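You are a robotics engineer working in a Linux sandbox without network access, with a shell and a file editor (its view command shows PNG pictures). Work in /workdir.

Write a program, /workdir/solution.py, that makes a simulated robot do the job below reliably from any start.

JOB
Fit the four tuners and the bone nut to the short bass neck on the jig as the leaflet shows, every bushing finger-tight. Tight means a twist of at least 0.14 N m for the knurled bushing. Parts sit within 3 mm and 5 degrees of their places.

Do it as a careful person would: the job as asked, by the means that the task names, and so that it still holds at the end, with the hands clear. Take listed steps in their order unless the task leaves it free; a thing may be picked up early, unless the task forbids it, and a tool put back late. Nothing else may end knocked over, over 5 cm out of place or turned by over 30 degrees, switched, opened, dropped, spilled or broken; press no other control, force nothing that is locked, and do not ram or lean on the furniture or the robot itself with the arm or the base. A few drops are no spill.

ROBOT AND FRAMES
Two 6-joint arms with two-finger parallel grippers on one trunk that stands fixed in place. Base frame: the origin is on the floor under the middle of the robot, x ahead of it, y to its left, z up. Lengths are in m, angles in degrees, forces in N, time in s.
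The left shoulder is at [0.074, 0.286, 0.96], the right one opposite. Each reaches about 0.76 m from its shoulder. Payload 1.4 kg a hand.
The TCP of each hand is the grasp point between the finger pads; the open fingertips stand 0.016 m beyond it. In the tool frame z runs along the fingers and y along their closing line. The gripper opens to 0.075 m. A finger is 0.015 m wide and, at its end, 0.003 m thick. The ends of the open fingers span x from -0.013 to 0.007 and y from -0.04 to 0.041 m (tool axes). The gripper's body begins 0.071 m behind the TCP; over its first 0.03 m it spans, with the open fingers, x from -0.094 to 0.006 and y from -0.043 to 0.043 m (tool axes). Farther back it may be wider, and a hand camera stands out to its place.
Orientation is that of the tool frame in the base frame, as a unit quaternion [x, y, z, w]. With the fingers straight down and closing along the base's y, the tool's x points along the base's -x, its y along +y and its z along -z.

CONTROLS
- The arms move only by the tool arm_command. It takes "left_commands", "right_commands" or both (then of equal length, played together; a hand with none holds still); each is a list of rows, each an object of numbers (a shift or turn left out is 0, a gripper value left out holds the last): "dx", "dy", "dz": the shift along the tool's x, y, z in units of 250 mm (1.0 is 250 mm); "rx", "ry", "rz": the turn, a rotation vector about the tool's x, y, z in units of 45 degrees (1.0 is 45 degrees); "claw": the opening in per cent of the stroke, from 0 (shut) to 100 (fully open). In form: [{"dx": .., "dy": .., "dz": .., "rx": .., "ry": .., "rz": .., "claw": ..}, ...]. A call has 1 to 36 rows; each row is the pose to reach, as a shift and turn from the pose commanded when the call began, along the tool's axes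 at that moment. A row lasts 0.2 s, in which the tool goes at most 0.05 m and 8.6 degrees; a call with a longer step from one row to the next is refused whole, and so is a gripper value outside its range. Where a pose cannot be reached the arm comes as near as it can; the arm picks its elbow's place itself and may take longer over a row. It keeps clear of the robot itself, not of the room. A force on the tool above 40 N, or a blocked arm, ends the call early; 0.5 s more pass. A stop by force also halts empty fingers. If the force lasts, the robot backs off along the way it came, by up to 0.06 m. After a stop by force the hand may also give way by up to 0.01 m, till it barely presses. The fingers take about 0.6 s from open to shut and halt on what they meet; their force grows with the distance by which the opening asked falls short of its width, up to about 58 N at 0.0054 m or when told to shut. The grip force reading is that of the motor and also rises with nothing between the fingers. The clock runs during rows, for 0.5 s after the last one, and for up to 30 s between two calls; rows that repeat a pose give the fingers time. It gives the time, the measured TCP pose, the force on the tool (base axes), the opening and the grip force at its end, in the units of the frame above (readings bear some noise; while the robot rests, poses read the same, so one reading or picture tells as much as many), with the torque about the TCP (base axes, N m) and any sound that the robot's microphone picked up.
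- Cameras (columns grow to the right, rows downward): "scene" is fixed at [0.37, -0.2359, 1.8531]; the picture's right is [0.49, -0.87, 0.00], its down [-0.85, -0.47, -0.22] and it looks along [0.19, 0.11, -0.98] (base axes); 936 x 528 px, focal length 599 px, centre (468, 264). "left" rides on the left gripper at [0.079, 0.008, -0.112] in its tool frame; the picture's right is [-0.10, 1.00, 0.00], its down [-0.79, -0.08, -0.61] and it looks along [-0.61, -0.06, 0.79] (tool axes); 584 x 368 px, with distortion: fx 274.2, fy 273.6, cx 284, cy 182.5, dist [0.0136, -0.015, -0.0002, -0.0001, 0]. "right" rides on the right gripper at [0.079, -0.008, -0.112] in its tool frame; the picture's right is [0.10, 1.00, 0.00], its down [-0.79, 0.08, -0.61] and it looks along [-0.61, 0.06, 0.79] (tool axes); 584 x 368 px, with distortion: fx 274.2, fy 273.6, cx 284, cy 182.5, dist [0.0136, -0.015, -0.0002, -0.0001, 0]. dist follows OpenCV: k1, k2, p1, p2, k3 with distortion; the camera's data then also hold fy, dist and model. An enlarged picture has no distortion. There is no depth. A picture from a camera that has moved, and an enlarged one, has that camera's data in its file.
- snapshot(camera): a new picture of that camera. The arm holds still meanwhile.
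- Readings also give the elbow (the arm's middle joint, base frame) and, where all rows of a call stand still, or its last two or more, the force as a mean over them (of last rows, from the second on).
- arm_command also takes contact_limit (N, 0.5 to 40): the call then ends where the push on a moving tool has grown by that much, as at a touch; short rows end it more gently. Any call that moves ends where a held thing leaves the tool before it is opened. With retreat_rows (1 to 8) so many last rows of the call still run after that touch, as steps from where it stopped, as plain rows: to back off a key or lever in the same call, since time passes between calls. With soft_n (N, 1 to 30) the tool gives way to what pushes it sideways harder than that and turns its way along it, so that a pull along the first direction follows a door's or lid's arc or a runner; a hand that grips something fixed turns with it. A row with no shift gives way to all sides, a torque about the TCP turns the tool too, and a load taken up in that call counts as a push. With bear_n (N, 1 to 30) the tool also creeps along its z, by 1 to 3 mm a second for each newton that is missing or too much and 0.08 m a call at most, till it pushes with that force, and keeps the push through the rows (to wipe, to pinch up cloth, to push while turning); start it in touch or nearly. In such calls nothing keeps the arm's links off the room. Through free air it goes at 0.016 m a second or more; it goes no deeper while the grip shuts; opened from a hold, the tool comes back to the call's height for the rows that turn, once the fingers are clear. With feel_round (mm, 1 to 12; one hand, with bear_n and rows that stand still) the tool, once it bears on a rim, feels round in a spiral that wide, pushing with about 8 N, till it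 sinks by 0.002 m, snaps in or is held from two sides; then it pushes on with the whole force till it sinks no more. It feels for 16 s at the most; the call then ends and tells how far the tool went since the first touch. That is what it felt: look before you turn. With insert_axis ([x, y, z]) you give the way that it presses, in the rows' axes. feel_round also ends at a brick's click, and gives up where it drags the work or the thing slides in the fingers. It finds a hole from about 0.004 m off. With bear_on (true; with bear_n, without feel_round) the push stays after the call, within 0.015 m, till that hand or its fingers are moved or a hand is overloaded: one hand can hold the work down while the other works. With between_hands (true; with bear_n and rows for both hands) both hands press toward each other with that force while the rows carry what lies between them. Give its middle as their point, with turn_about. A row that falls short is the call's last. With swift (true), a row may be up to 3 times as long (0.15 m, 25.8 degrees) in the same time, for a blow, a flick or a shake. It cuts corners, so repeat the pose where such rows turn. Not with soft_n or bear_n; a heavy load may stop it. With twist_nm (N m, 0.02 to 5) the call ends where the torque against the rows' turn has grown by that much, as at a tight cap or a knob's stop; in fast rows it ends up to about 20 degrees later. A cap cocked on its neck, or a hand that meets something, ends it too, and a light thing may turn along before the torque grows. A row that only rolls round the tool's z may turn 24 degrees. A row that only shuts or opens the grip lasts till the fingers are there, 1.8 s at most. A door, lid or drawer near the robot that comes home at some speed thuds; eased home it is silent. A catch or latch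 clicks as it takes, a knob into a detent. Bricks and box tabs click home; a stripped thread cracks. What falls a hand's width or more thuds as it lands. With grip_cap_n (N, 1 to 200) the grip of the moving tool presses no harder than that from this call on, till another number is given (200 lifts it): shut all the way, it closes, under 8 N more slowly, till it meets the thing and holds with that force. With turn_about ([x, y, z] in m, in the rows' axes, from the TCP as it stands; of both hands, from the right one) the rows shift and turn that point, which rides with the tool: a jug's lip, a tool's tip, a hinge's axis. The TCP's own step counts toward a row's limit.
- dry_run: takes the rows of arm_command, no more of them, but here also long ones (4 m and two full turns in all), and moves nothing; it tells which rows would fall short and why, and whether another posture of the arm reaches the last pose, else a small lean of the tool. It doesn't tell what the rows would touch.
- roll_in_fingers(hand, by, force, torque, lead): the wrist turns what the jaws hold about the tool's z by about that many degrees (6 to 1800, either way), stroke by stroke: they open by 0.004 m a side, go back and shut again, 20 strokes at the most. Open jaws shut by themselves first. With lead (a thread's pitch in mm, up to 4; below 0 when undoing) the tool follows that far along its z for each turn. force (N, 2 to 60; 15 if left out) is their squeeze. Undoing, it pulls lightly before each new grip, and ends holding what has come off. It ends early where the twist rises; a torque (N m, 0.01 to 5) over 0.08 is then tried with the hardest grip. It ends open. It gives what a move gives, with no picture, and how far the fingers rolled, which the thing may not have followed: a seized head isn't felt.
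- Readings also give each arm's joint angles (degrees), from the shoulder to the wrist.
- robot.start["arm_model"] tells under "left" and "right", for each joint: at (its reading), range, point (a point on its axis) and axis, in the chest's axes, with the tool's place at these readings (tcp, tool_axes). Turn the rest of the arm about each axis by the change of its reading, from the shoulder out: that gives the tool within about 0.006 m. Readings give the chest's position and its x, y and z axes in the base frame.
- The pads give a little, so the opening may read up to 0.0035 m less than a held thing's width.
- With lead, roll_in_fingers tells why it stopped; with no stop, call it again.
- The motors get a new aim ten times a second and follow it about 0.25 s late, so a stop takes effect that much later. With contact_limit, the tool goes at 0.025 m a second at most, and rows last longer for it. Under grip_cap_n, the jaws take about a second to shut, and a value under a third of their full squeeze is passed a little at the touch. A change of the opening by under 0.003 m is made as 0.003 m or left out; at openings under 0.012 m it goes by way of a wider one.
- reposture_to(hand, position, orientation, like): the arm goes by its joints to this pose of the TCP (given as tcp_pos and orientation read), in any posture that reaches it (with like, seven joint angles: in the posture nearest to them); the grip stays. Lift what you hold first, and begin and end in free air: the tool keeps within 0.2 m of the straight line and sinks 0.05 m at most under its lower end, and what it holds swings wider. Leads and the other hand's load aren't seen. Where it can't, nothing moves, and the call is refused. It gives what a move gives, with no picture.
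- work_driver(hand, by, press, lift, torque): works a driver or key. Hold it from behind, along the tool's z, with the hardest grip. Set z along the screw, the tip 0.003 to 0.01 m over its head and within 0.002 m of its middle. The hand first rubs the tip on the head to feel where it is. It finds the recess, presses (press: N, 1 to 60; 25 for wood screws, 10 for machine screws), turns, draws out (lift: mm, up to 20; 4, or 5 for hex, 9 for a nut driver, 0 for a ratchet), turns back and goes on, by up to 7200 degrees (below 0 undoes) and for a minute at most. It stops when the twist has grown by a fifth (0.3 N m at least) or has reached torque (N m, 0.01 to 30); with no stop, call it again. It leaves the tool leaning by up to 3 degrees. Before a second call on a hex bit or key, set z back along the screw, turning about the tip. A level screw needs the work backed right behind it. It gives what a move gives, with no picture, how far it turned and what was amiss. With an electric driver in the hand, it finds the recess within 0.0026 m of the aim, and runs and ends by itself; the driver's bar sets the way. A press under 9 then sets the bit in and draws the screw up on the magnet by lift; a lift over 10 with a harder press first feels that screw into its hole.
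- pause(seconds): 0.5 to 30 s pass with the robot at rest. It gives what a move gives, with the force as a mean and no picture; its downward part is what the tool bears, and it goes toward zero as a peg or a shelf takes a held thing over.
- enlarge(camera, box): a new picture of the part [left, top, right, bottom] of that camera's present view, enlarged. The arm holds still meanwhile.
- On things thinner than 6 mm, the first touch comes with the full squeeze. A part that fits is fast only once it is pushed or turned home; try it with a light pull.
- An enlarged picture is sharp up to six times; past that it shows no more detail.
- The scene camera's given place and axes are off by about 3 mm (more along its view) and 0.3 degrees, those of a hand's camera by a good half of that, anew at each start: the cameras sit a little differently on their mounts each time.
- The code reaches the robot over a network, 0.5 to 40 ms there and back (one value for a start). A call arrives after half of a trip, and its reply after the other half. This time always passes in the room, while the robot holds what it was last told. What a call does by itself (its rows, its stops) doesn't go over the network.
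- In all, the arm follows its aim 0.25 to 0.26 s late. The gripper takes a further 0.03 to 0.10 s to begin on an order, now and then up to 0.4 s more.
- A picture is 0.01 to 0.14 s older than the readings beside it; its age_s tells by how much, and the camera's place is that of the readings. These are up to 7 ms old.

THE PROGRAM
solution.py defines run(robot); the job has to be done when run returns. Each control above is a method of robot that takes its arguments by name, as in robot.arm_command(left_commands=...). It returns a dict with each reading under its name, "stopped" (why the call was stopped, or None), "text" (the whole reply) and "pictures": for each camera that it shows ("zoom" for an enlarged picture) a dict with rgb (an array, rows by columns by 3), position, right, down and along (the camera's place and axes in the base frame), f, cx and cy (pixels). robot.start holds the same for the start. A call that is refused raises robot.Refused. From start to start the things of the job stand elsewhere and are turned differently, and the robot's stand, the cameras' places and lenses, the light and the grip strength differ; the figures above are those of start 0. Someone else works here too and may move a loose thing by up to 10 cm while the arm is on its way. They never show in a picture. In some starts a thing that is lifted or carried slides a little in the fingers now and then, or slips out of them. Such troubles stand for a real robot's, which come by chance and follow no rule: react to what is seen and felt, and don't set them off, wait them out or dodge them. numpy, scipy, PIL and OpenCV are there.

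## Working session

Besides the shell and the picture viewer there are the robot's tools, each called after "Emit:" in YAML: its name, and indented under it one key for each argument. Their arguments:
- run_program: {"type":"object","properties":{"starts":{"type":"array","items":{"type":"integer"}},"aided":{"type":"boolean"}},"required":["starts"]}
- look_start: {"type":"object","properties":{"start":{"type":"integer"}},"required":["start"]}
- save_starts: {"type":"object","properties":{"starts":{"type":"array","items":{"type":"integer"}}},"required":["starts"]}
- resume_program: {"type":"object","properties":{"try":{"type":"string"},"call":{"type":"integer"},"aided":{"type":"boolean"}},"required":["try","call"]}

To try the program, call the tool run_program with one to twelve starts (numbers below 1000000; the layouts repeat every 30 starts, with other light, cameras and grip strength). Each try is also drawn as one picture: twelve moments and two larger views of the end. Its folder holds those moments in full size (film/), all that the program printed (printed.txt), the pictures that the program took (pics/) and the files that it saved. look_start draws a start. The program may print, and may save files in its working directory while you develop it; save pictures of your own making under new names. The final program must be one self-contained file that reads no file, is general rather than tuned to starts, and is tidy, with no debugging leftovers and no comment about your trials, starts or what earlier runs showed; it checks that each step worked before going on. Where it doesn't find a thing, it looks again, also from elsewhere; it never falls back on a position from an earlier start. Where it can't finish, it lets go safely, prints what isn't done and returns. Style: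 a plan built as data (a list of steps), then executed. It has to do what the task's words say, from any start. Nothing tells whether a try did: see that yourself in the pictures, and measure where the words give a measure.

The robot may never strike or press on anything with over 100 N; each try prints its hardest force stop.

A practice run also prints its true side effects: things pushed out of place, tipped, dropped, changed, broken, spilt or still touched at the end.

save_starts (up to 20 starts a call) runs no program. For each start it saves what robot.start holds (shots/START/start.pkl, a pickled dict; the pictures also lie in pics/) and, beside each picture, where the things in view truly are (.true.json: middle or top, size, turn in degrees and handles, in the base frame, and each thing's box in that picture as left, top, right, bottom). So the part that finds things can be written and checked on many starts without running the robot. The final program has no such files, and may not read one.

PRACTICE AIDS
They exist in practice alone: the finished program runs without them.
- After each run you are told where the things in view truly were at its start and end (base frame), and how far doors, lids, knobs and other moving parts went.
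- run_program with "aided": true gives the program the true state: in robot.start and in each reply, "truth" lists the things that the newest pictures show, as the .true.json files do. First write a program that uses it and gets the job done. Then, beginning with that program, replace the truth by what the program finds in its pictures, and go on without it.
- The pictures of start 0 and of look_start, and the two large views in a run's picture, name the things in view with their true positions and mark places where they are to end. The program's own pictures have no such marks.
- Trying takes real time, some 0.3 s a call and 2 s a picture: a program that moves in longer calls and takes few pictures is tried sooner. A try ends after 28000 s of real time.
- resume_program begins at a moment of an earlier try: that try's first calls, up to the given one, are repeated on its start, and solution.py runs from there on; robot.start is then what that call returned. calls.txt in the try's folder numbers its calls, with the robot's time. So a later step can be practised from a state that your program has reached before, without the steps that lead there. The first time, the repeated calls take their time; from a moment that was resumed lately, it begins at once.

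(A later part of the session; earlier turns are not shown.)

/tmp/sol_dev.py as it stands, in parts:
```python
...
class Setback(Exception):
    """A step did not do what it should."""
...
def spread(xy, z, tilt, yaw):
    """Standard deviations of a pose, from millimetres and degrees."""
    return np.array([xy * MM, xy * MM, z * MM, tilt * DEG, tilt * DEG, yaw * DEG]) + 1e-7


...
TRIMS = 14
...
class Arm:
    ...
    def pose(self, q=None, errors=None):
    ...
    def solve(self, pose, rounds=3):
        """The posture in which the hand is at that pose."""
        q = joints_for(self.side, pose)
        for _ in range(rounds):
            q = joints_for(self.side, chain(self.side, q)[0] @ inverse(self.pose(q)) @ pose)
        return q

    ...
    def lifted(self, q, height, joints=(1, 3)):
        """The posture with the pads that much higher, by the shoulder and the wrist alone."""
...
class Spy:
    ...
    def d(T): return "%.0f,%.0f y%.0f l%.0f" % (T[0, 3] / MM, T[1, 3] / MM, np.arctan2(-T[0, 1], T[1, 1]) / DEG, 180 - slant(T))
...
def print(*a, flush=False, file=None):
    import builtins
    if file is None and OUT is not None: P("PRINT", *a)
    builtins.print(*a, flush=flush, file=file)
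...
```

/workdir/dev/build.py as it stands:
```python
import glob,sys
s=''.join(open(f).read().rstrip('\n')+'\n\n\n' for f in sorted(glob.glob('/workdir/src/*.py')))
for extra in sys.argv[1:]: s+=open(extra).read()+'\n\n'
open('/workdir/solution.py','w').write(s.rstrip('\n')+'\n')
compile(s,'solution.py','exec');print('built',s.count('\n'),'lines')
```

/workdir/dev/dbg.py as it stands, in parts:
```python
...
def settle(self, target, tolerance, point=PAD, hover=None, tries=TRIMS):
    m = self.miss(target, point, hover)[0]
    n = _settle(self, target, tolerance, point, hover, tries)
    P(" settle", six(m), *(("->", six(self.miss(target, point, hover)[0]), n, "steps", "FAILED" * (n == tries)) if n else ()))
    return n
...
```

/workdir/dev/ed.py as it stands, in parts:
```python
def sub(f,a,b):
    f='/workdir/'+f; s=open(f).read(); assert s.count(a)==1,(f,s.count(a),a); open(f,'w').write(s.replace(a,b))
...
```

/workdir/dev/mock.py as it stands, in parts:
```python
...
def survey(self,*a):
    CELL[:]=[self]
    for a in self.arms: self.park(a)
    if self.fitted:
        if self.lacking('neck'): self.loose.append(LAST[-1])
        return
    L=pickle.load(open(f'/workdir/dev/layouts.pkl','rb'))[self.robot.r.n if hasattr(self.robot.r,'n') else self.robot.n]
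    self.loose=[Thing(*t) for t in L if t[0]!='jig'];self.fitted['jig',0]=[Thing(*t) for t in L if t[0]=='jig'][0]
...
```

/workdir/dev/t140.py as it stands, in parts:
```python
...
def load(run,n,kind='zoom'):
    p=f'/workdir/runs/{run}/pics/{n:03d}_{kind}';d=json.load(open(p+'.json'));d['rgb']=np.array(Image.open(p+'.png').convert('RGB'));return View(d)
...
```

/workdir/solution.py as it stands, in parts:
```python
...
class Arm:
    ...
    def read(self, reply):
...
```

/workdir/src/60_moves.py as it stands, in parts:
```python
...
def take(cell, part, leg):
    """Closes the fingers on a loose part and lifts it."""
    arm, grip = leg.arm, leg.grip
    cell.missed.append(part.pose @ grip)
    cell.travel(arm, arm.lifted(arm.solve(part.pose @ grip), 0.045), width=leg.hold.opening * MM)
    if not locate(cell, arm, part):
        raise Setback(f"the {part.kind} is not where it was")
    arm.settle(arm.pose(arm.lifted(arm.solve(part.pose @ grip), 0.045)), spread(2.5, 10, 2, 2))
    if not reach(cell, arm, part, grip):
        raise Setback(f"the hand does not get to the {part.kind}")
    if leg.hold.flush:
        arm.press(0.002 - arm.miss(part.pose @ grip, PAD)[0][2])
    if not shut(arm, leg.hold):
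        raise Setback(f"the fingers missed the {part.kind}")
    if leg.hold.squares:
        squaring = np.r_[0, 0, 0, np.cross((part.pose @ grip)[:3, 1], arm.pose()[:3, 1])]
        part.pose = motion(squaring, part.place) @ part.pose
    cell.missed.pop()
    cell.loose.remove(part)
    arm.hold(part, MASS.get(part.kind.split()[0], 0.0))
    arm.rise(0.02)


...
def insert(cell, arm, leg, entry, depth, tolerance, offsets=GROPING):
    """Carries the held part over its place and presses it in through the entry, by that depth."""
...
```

View /tmp/a.png

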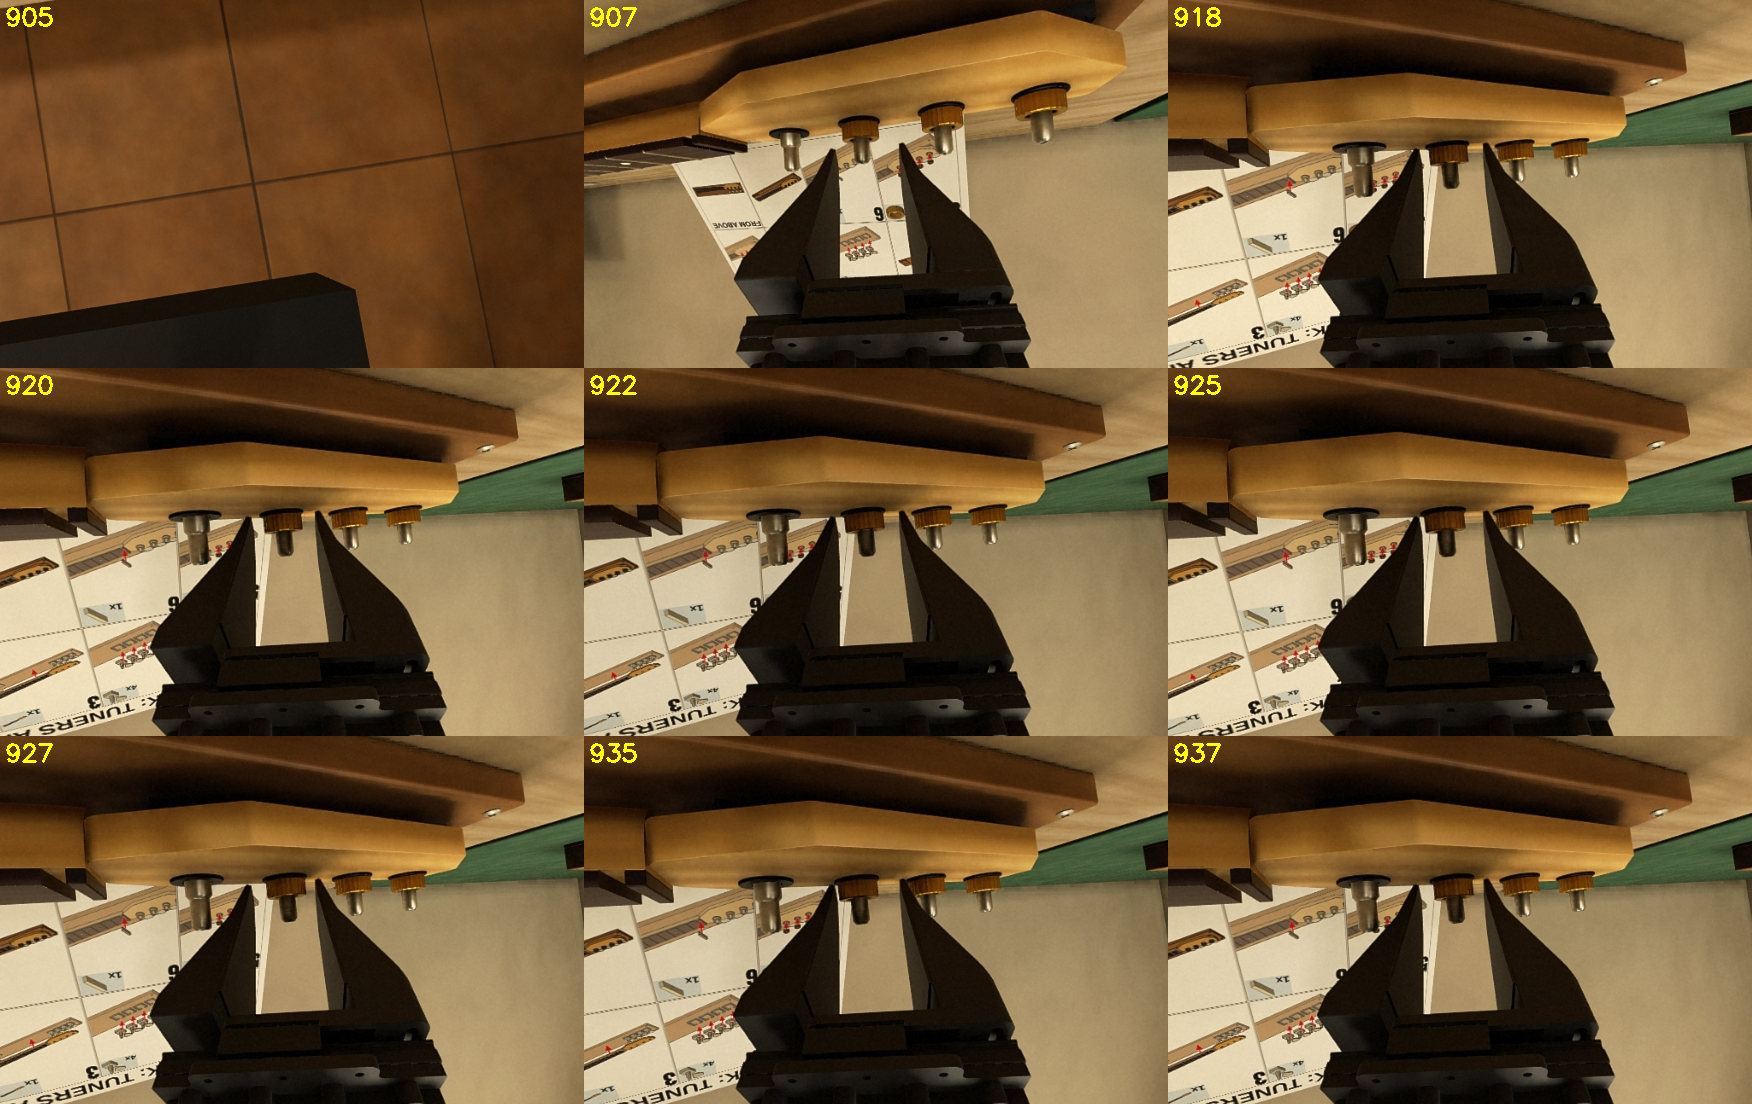

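```bash
cd /workdir; python - <<'EOF'
import glob,cv2,numpy as np,json
fs=sorted((int(f.split('/')[-1].split('_')[0]),f) for f in glob.glob('/workdir/runs/050_start20/pics/*.png'))
z=[i for i in range(1,len(fs)) if 'zoom' in fs[i][1] and 'zoom' not in fs[i-1][1]];print([fs[i][0] for i in z])
i=[i for i in z if fs[i][0]>943][0]
ims=[]
for n,f in fs[i-5:i+1]:
    im=cv2.resize(cv2.imread(f),(584,368));cv2.putText(im,str(n),(5,25),0,0.8,(0,255,255),2);ims.append(im);d=json.load(open(f[:-3]+'json'));print(n,d['position'],d['along'])
cv2.imwrite('/tmp/a.png',np.vstack([np.hstack(ims[i:i+3]) for i in (0,3)]))
EOF
```

```text
[7, 154, 157, 160, 164, 168, 897, 1008, 1254, 1300]
965 [0.4353, -0.3313, 0.9244] [0.2903, -0.4849, -0.825]
967 [0.4385, -0.3312, 0.8851] [0.2695, -0.4788, -0.8356]
973 [0.4122, 0.0677, 0.895] [0.2521, -0.5107, -0.822]
984 [0.2972, 0.0708, 0.8293] [0.9056, -0.3927, -0.1602]
1000 [0.2898, 0.0734, 0.7984] [0.9035, -0.3901, -0.1774]
1008 [0.4281, 0.0542, 1.8508] [0.1407, -0.0191, -0.9899]
```

View /tmp/a.png

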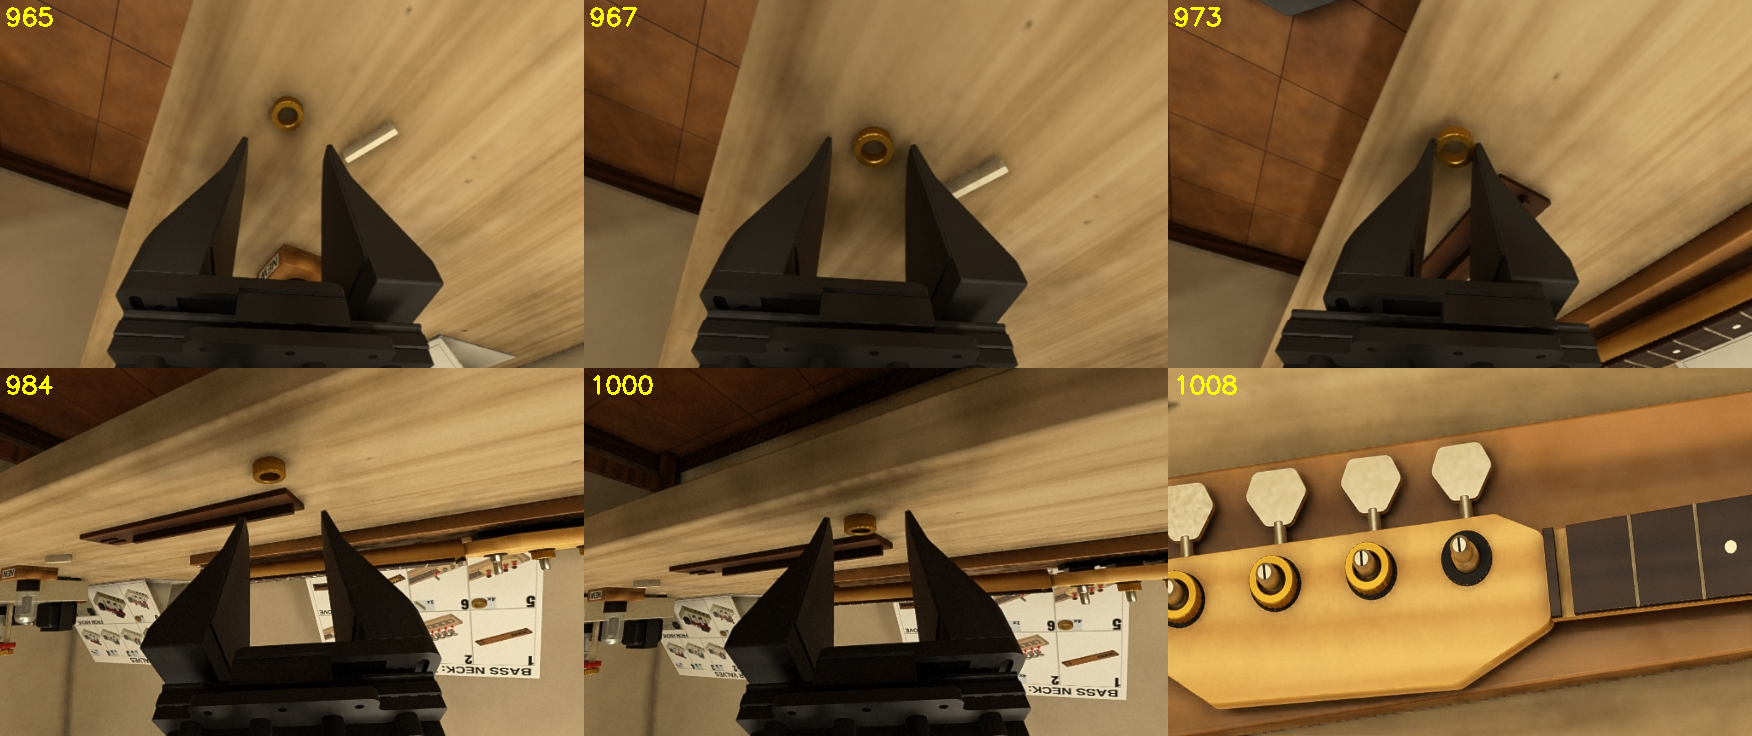

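```bash
cd /workdir; grep -c "14 steps FAILED" runs/04[0-9]*/log.txt runs/052*/log.txt | grep -v ":0"; grep -H "14 steps FAILED" runs/04[3-9]*/log.txt | cut -c1-170 | head -50; echo; grep -H "HALT" runs/04[0-9]*/log.txt | cut -c1-60 | awk -F: '{print $1}' | uniq -c; grep -H "  ! " runs/04[0-9]*/log.txt | grep -i "force\|block" | cut -c1-190
```

```text
runs/042_start135/log.txt:1
runs/042_start19/log.txt:24
runs/044_start152/log.txt:1
runs/046_start184/log.txt:6
runs/048_start212/log.txt:2
runs/048_start216/log.txt:2
runs/049_start258/log.txt:1
runs/044_start152/log.txt:[529 1044s]  settle [ 4.9  2.3 -8.3  0.5  0.2 -0.3] -> [ 3.1  0.7 -0.4  0.4 -0.5 -0.2] 14 steps FAILED
runs/046_start184/log.txt:[185 343s]  settle [ 3.4 -1.3  3.1 -0.5 -0.4 -3.1] -> [ 1.1 -0.2  1.6  0.2 -0.1 -3.1] 14 steps FAILED
runs/046_start184/log.txt:[202 363s]  settle [ 4.8  2.2 -4.   0.7 -1.  -3.2] -> [ 4.6  1.8  1.9  0.2 -1.1 -3. ] 14 steps FAILED
runs/046_start184/log.txt:[219 383s]  settle [ 5.3  2.7 -3.6  0.7 -2.  -3. ] -> [ 2.3  0.8 -1.7 -0.2 -0.7 -2.9] 14 steps FAILED
runs/046_start184/log.txt:[297 522s]  settle [ 3.2 -1.6 -1.2  0.2  0.1 -5.8] -> [ 4.7  1.1  1.5 -0.  -1.1 -5.2] 14 steps FAILED
runs/046_start184/log.txt:[315 543s]  settle [ 7.5  1.7  6.7  0.5 -2.2 -6.1] -> [ 4.8  0.7  0.8  0.  -1.1 -6.1] 14 steps FAILED
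runs/046_start184/log.txt:[333 564s]  settle [ 5.5  2.8 -5.2  0.3 -1.7 -4.4] -> [ 5.   2.6  0.9  0.4 -1.5 -4.3] 14 steps FAILED
runs/048_start212/log.txt:[89 140s]  settle [  3.2  -1.2 -18.5  -0.   -0.4   0.3] -> [ -4.8  -0.2 -11.5   0.3  -0.1  -0.1] 14 steps FAILED
runs/048_start212/log.txt:[104 157s]  settle [ -5.   -0.7 -11.8   0.2   0.    0.1] -> [ -6.6   1.1 -10.8   0.2   0.7   0.2] 14 steps FAILED
runs/048_start216/log.txt:[280 463s]  settle [ -1.1  -2.  -32.8   0.3  -0.1  -1.1] -> [-4.6 -0.7 -7.4  0.7  0.6  0.4] 14 steps FAILED
runs/048_start216/log.txt:[295 479s]  settle [-4.8 -0.3 -7.7  0.9  0.8  0. ] -> [-3.9 -0.4 -7.7  0.9  0.2  0.3] 14 steps FAILED
runs/049_start258/log.txt:[177 297s]  settle [  6.1  -1.3 -13.1  -0.7  -1.7  -0.8] -> [-3.4  0.6 -7.1 -0.7  0.2 -0.6] 14 steps FAILED

      1 runs/042_start19/log.txt
      1 runs/042_start44/log.txt
      1 runs/042_start76/log.txt
      1 runs/042_start97/log.txt
      1 runs/044_start151/log.txt
      1 runs/044_start152/log.txt
      1 runs/044_start154/log.txt
      1 runs/044_start158/log.txt
      1 runs/045_start151/log.txt
      1 runs/045_start153/log.txt
      1 runs/045_start157/log.txt
      1 runs/045_start158/log.txt
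      1 runs/045_start162/log.txt
      1 runs/045_start164/log.txt
      1 runs/045_start166/log.txt
      2 runs/045_start168/log.txt
      1 runs/046_start184/log.txt
      1 runs/046_start187/log.txt
      3 runs/047_start157/log.txt
      4 runs/047_start162/log.txt
      3 runs/047_start190/log.txt
      4 runs/047_start191/log.txt
      3 runs/047_start193/log.txt
      5 runs/047_start194/log.txt
      3 runs/047_start195/log.txt
      3 runs/047_start196/log.txt
      4 runs/047_start197/log.txt
      3 runs/047_start198/log.txt
      2 runs/047_start199/log.txt
      1 runs/048_start212/log.txt
      1 runs/048_start216/log.txt
      1 runs/048_start228/log.txt
      2 runs/049_start249/log.txt
runs/045_start158/log.txt:[427 690s]   ! stopped in row 5 (left hand): the force on the tool passed its limit at 40 N (the readings are from after the stop); the commanded pose is now the me
```

```bash
cd /workdir; grep -B4 -A6 "14 steps FAILED" runs/044_start152/log.txt | cut -c1-170; python - <<'EOF'
import sys;sys.path.insert(0,'/workdir/dev')
from ed import *
sub('src/60_moves.py','''    arm.settle(arm.pose(arm.lifted(arm.solve(part.pose @ grip), 0.045)), spread(2.5, 10, 2, 2))
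''','''    if arm.settle(arm.pose(arm.lifted(arm.solve(part.pose @ grip), 0.045)), spread(2.5, 10, 2, 2)) == TRIMS:
        arm.adrift = True
        raise Setback(f"the {arm.name} arm does not go where it is told")
''')
EOF
python dev/build.py dev/dbg.py dev/e11.py; (OMP_NUM_THREADS=1 python dev/mock.py 0 > /tmp/m0.txt 2>&1 & OMP_NUM_THREADS=1 P=4,-4 python dev/mock.py 16 > /tmp/m16.txt 2>&1; wait); grep -h "LEG neck\|LEFT\|mock\|: \|Error" /tmp/m0.txt /tmp/m16.txt | cut -c1-200; pkill -f t146.py; tail -n +33 /tmp/t146.txt
```

```text
[505 1018s]  refit nut [-0.7  0.5 -0.   0.  -0.  -0. ] q 0.68 n 64 at [ -60.1 -415.3   -0. ]
[513 1027s]  settle [ -1.9  -1.1 -10.9  -0.6   1.8   0.1] -> [-1.6 -0.9 -9.3 -0.4  1.6 -0.4] 8 steps FAILED
[515 1028s] look r [-0.2  0.1 -0.2 -0.   0.1 -0. ] q 0.75 n 556 cpu 0.5 el 63/64 c -4
[515 1028s]  refit nut [ 0.5 -0.2  0.   0.  -0.  -0. ] q 0.71 n 63 at [ -59.6 -415.4    0. ]
[529 1044s]  settle [ 4.9  2.3 -8.3  0.5  0.2 -0.3] -> [ 3.1  0.7 -0.4  0.4 -0.5 -0.2] 14 steps FAILED
[530 1047s]  press [-0.7 -0.5 -1.1 -0.1  0.1 -0. ] of 9.4 F [-1.1, 1.2, 5.1] part None
[533 1049s] look r [ 0.1 -0.1  0.   0.   0.  -0. ] q 0.77 n 569 cpu 0.6 el 60/62 c -4
[533 1049s]  refit nut [-0.4  0.5 -0.   0.  -0.  -0.1] q 0.66 n 61 at [ -60. -415.   -0.]
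[534 1051s]  settle [  6.7   3.9 -10.3   1.1  -1.4  -0.1] -> [ 1.  -0.2 -3.   0.1  0.2  0.1] 1 steps 
[535 1053s]  press [-0.1 -0.9 -0.7 -0.1  0.1 -0.1] of 12.0 F [-2.2, -1.0, 5.2] part None
[538 1055s] look r [-0.1 -0.1 -0.1 -0.   0.  -0. ] q 0.75 n 545 cpu 0.6 el 60/62 c -4
built 2380 lines
[75 149s] LEG neck right goal [696. -97. 764.] 0 y -285 cant 26 lean 35 roll 4 width 42.7 cost 2.7 cpu 2.0
[79 166s] LEG neck right goal [696. -97. 764.] 0 y -285 cant 26 lean 35 roll 4 width 42.7 cost 2.7 cpu 2.1
[272 559s] LEFT []
mock 0 sim 560 s, cpu 60 s
[63 126s] LEG neck left goal [594. 205. 764.] 0 y -300 cant 10 lean 5 roll 0 width 43.8 cost 0.2 cpu 0.4
[231 448s] LEFT []
mock 16 sim 449 s, cpu 39 s
047_start162 [0. 0. 0. 0. 0.] {} {}
047_start157 [0. 0. 0. 0. 0.] {} {}
046_start189 [0. 0. 0. 0. 0.] {} {}
046_start188 [0. 0. 0. 0. 0.] {} {}
046_start187 [0. 0. 0. 0. 0.] {} {}
046_start186 [0. 0. 0. 0. 0.] {} {}
046_start185 [0. 0. 0. 0. 0.] {} {}
```

```bash
cd /workdir; sed -n '1,150p' src/65_neck.py
```

```text
# ---------------------------------------------------------------- the neck

NECK_MIDDLE = np.array([NECK_AXIS - 1, -297.0, 16.0]) * MM
HALFWAY = np.array([NECK_AXIS, -263.0, 0.0]) * MM
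HEAD_MIDDLE = np.array([0.0, -1.5 * PITCH, HEAD_BACK]) * MM
HEEL_SIDE, HEAD_SIDE = np.array([(NECK_AXIS - half_width(-510), -510, 0), (-46.3, -15, -1)]) * MM
FINGERTIP = np.array([-5.9, 0.0, 14.3]) * MM
MOST_LAG = 0.0055
OVER_TIPS, OVER_THREADS = ((BOARD + top - CORK_TOP - HEAD_BACK) * MM for top in (POST_TOP, THREAD_TOP))

# A way to put the neck down: its cost, the goal, the neck's roll, and its poses above the goal and at the release.
Landing = collections.namedtuple("Landing", "cost goal roll poses")


def neck_pinch(neck, y, cant, lean):
    """The hand's pose on the neck, in its frame, and the width between the pads (mm).

    The closing line is canted, so that the far pad bears on the fretboard's edge and the near
    pad under the round back; the hand leans along the neck.
    """
    c, s = np.cos(cant * DEG), np.sin(cant * DEG)
    width = half_width(y) * c + (FRETBOARD - SLOT_FLOOR) * s + np.hypot(half_width(y) * c, 22 * s)
    top = shift(NECK_AXIS * MM, y * MM, FRETBOARD * MM) @ turn("z", 180 * (neck.pose[0, 0] < 0))
    edge = top @ shift(half_width(y) * MM) @ turn("y", -cant)
    depth = 6 + 0.4 * max(0, 20 - cant)
    return edge @ shift(-width / 2 * MM) @ pinch(np.copysign(90, lean), abs(lean), -depth), width


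def neck_over(goal, height, roll=0.0, pitch=0.0):
    """The neck with its head that high over its goal, and rolled and pitched about the head."""
    return goal @ shift(*HEAD_MIDDLE) @ shift(z=height) @ turn("y", -roll) @ turn("x", pitch) @ shift(*-HEAD_MIDDLE)


def landings_on_jig(goal):
    """The ways onto the posts; where the arm falls short, the neck is carried rolled a little."""
    for roll in range(0, 15, 2):
        heights = OVER_TIPS + 0.01, OVER_THREADS * (roll > 2)
        yield Landing((roll / 6) ** 2, goal, roll, [neck_over(goal, height, roll) for height in heights])


def landings_on_bench(cell, neck):
    """The free places before the jig where the neck can lie the right way round."""
    reliefs = [cell.relief(margin, neck) for margin in (0.008, 0.016, 0.025)]
    for yaw, x, y in itertools.product((0, 12, -12, 24, -24), range(-100, -260, -15), range(-150, 101, 50)):
        spot = cell.jig.pose @ shift(*HALFWAY) @ shift(x * MM, y * MM) @ turn("z", yaw) @ shift(*-HALFWAY)
        tight = [relief.headroom(Thing("neck", spot).skin()) < -MM for relief in reliefs]
        if not tight[0] and all(map(cell.on_bench, apply(spot, (HEAD_SIDE, HEEL_SIDE)))):
            yield Landing(sum(tight) + abs(yaw) / 12 + abs(y) / 200, spot, 0, [shift(z=0.04) @ spot, spot])


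def neck_leg(cell, neck, landings):
    """The best grip for the neck, with the landing that suits it."""
    around, own = cell.relief(0.003, neck), Relief([neck], 0.004)
    best = Leg(np.inf)
    for arm, y, cant, lean in itertools.product(cell.arms, range(-330, -265, 15), range(0, 29, 2), range(-45, 50, 10)):
        grip, width = neck_pinch(neck, y, cant, lean)
        hand, skin = neck.pose @ grip, hand_skin(round(width + 10) * MM)
        cost = ((y - NECK_MIDDLE[1] / MM) / 30) ** 2 + (cant / 22) ** 2 + (lean / 50) ** 2
        if cost > best.cost or cost + strain(arm, hand) >= best.cost:
            continue
        if around.headroom(apply(hand, skin)) < MM or own.headroom(apply(hand, skin[skin[:, 2] < -0.05])) < MM:
            continue
        cost += strain(arm, hand) + strain(arm, shift(z=0.07) @ hand)
        for extra, goal, roll, poses in [landing for landing in landings if cost + landing.cost < best.cost]:
            total = cost + extra + sum(strain(arm, pose @ grip) for pose in poses) / 2
            if total < best.cost and around.headroom(apply(poses[1] @ grip, skin)) > MM:
                best = Leg(total, arm, Hold(width - 0.5, width + 12, width + 14, 200), grip, goal, roll)
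    if best.cost == np.inf:
        raise Setback("no arm can take the neck where it has to go")
    return best


def take_neck(cell, neck, leg):
    arm, inward = leg.arm, leg.grip[:3, 2] * [1, 0, 1]

    def short_of_grip(distance):
        return neck.pose @ shift(*(-distance * inward / np.linalg.norm(inward))) @ leg.grip

    cell.travel(arm, arm.solve(short_of_grip(0.05)), width=leg.hold.opening * MM)
    if cell.refit(arm, [cell.look(arm)], [neck], spread(1, 0, 0, 0.2)) < 0.3:
        raise Setback("the neck is not where it was")
    arm.line(short_of_grip(0.025))
    arm.settle(short_of_grip(0.025), spread(2, 3, 2, 2))
    arm.line(short_of_grip(0.003))
    cell.look(arm)
    arm.settle(short_of_grip(0), spread(1.5, 1, 1.5, 1.2))
    arm.fingers(0, 6, grip_cap_n=200)
    if abs(arm.width / MM - leg.hold.width + 1) > 4:
        raise Setback("the fingers missed the neck")
    cell.loose.remove(neck)
    arm.hold(neck, MASS["neck"], NECK_MIDDLE)


def inspect_neck(cell, arm, sigma=spread(1, 1.5, 1, 0.4)):
    """Looks how the neck lies in the fingers, and tells how high its head is over its seat."""
    views = [cell.look(arm, list(cell.fitted.values())), cell.close_up(apply(arm.held.pose, HEAD_MIDDLE))]
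    if cell.refit(arm, views, [arm.held], sigma) < 0.3:
        raise Setback("the neck is not seen in the fingers")
    return apply(arm.held.pose, HEAD_MIDDLE)[2] - BENCH - (CORK_TOP + HEAD_BACK) * MM


def lift_neck(cell, neck, landings):
    """Has an arm lift the neck higher than the posts, in a grip that suits one of the landings."""
    leg = neck_leg(cell, neck, landings)
    if not cell.take_turn(leg.arm):
        leg = neck_leg(cell, neck, landings)
        cell.take_turn(leg.arm)
    arm, lying = leg.arm, neck.pose
    take_neck(cell, neck, leg)
    for height in (0.025, CORK_TOP * MM + OVER_TIPS + 0.02):
        arm.line(shift(z=height) @ lying @ inverse(arm.grip))
        inspect_neck(cell, arm, spread(2, 3, 3, 1))
    return arm, leg


def points_away(neck, goal):
    return abs(heading(goal @ inverse(neck.pose))) > 45


def swing_neck(arm, goal):
    """Turns the held neck the way round that the wrist allows, and brings it over the goal.

    It turns ahead of the shoulder and high up, where its ends pass over the posts and over the robot's trunk.
    """
    hub, spin = standing(0.45, -0.24 * arm.side, heading(arm.held.pose), 0.14), heading(goal @ inverse(arm.held.pose))
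    ways = [[arm.solve(hub @ turn("z", yaw) @ shift(*-HALFWAY) @ inverse(arm.grip)) for yaw in np.linspace(0, end, 19)]
            for end in (spin, spin - np.copysign(360, spin))]
    arm.follow([arm.reachable(q) for q in max(ways, key=lambda way: min(map(room, way)))], pace=0.4)
    arm.line(shift(z=0.04) @ goal @ inverse(arm.grip))


def turn_neck(cell, neck):
    """Lays a neck that points the wrong way down the right way round, and looks for it anew."""
    arm, leg = lift_neck(cell, neck, list(landings_on_bench(cell, neck)))
    arm.taken_from = leg.goal
    set_down(cell, arm, leg.goal)
    cell.loose.remove(neck)
    cell.survey()


def thread_neck(cell, arm, leg):
    """Starts the head's holes on the four posts."""
    for _ in range(4):
        for wider in (1, 1.1, 1.2, 1.4, 1.6):
            inspect_neck(cell, arm)
            entry = neck_over(leg.goal, OVER_TIPS - 0.003, leg.tilt, 1.0) @ inverse(arm.grip)
            if not arm.settle(entry, wider * spread(0.9, 5, 1.5, 0.5), apply(arm.grip, HEAD_MIDDLE), 0.013, 5):
                break
        arm.press(apply(arm.held.pose, HEAD_MIDDLE)[2] - apply(entry @ arm.grip, HEAD_MIDDLE)[2] + 0.01)
        depth = OVER_TIPS - inspect_neck(cell, arm)
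```

```bash
cd /workdir; python dev/build.py && python dev/unused.py; wc -l solution.py; cp solution.py /tmp/solution_round2.py; rm -rf /tmp/src_round2; cp -r src /tmp/src_round2; python -c "import ast;ast.parse(open('solution.py').read())"; grep -n -i -E "dbg|debug|truth|pickle|open\(|trial|start [0-9]" solution.py | head
```

```text
built 2198 lines
once: []
attr never read set()
long []
2196 solution.py
```

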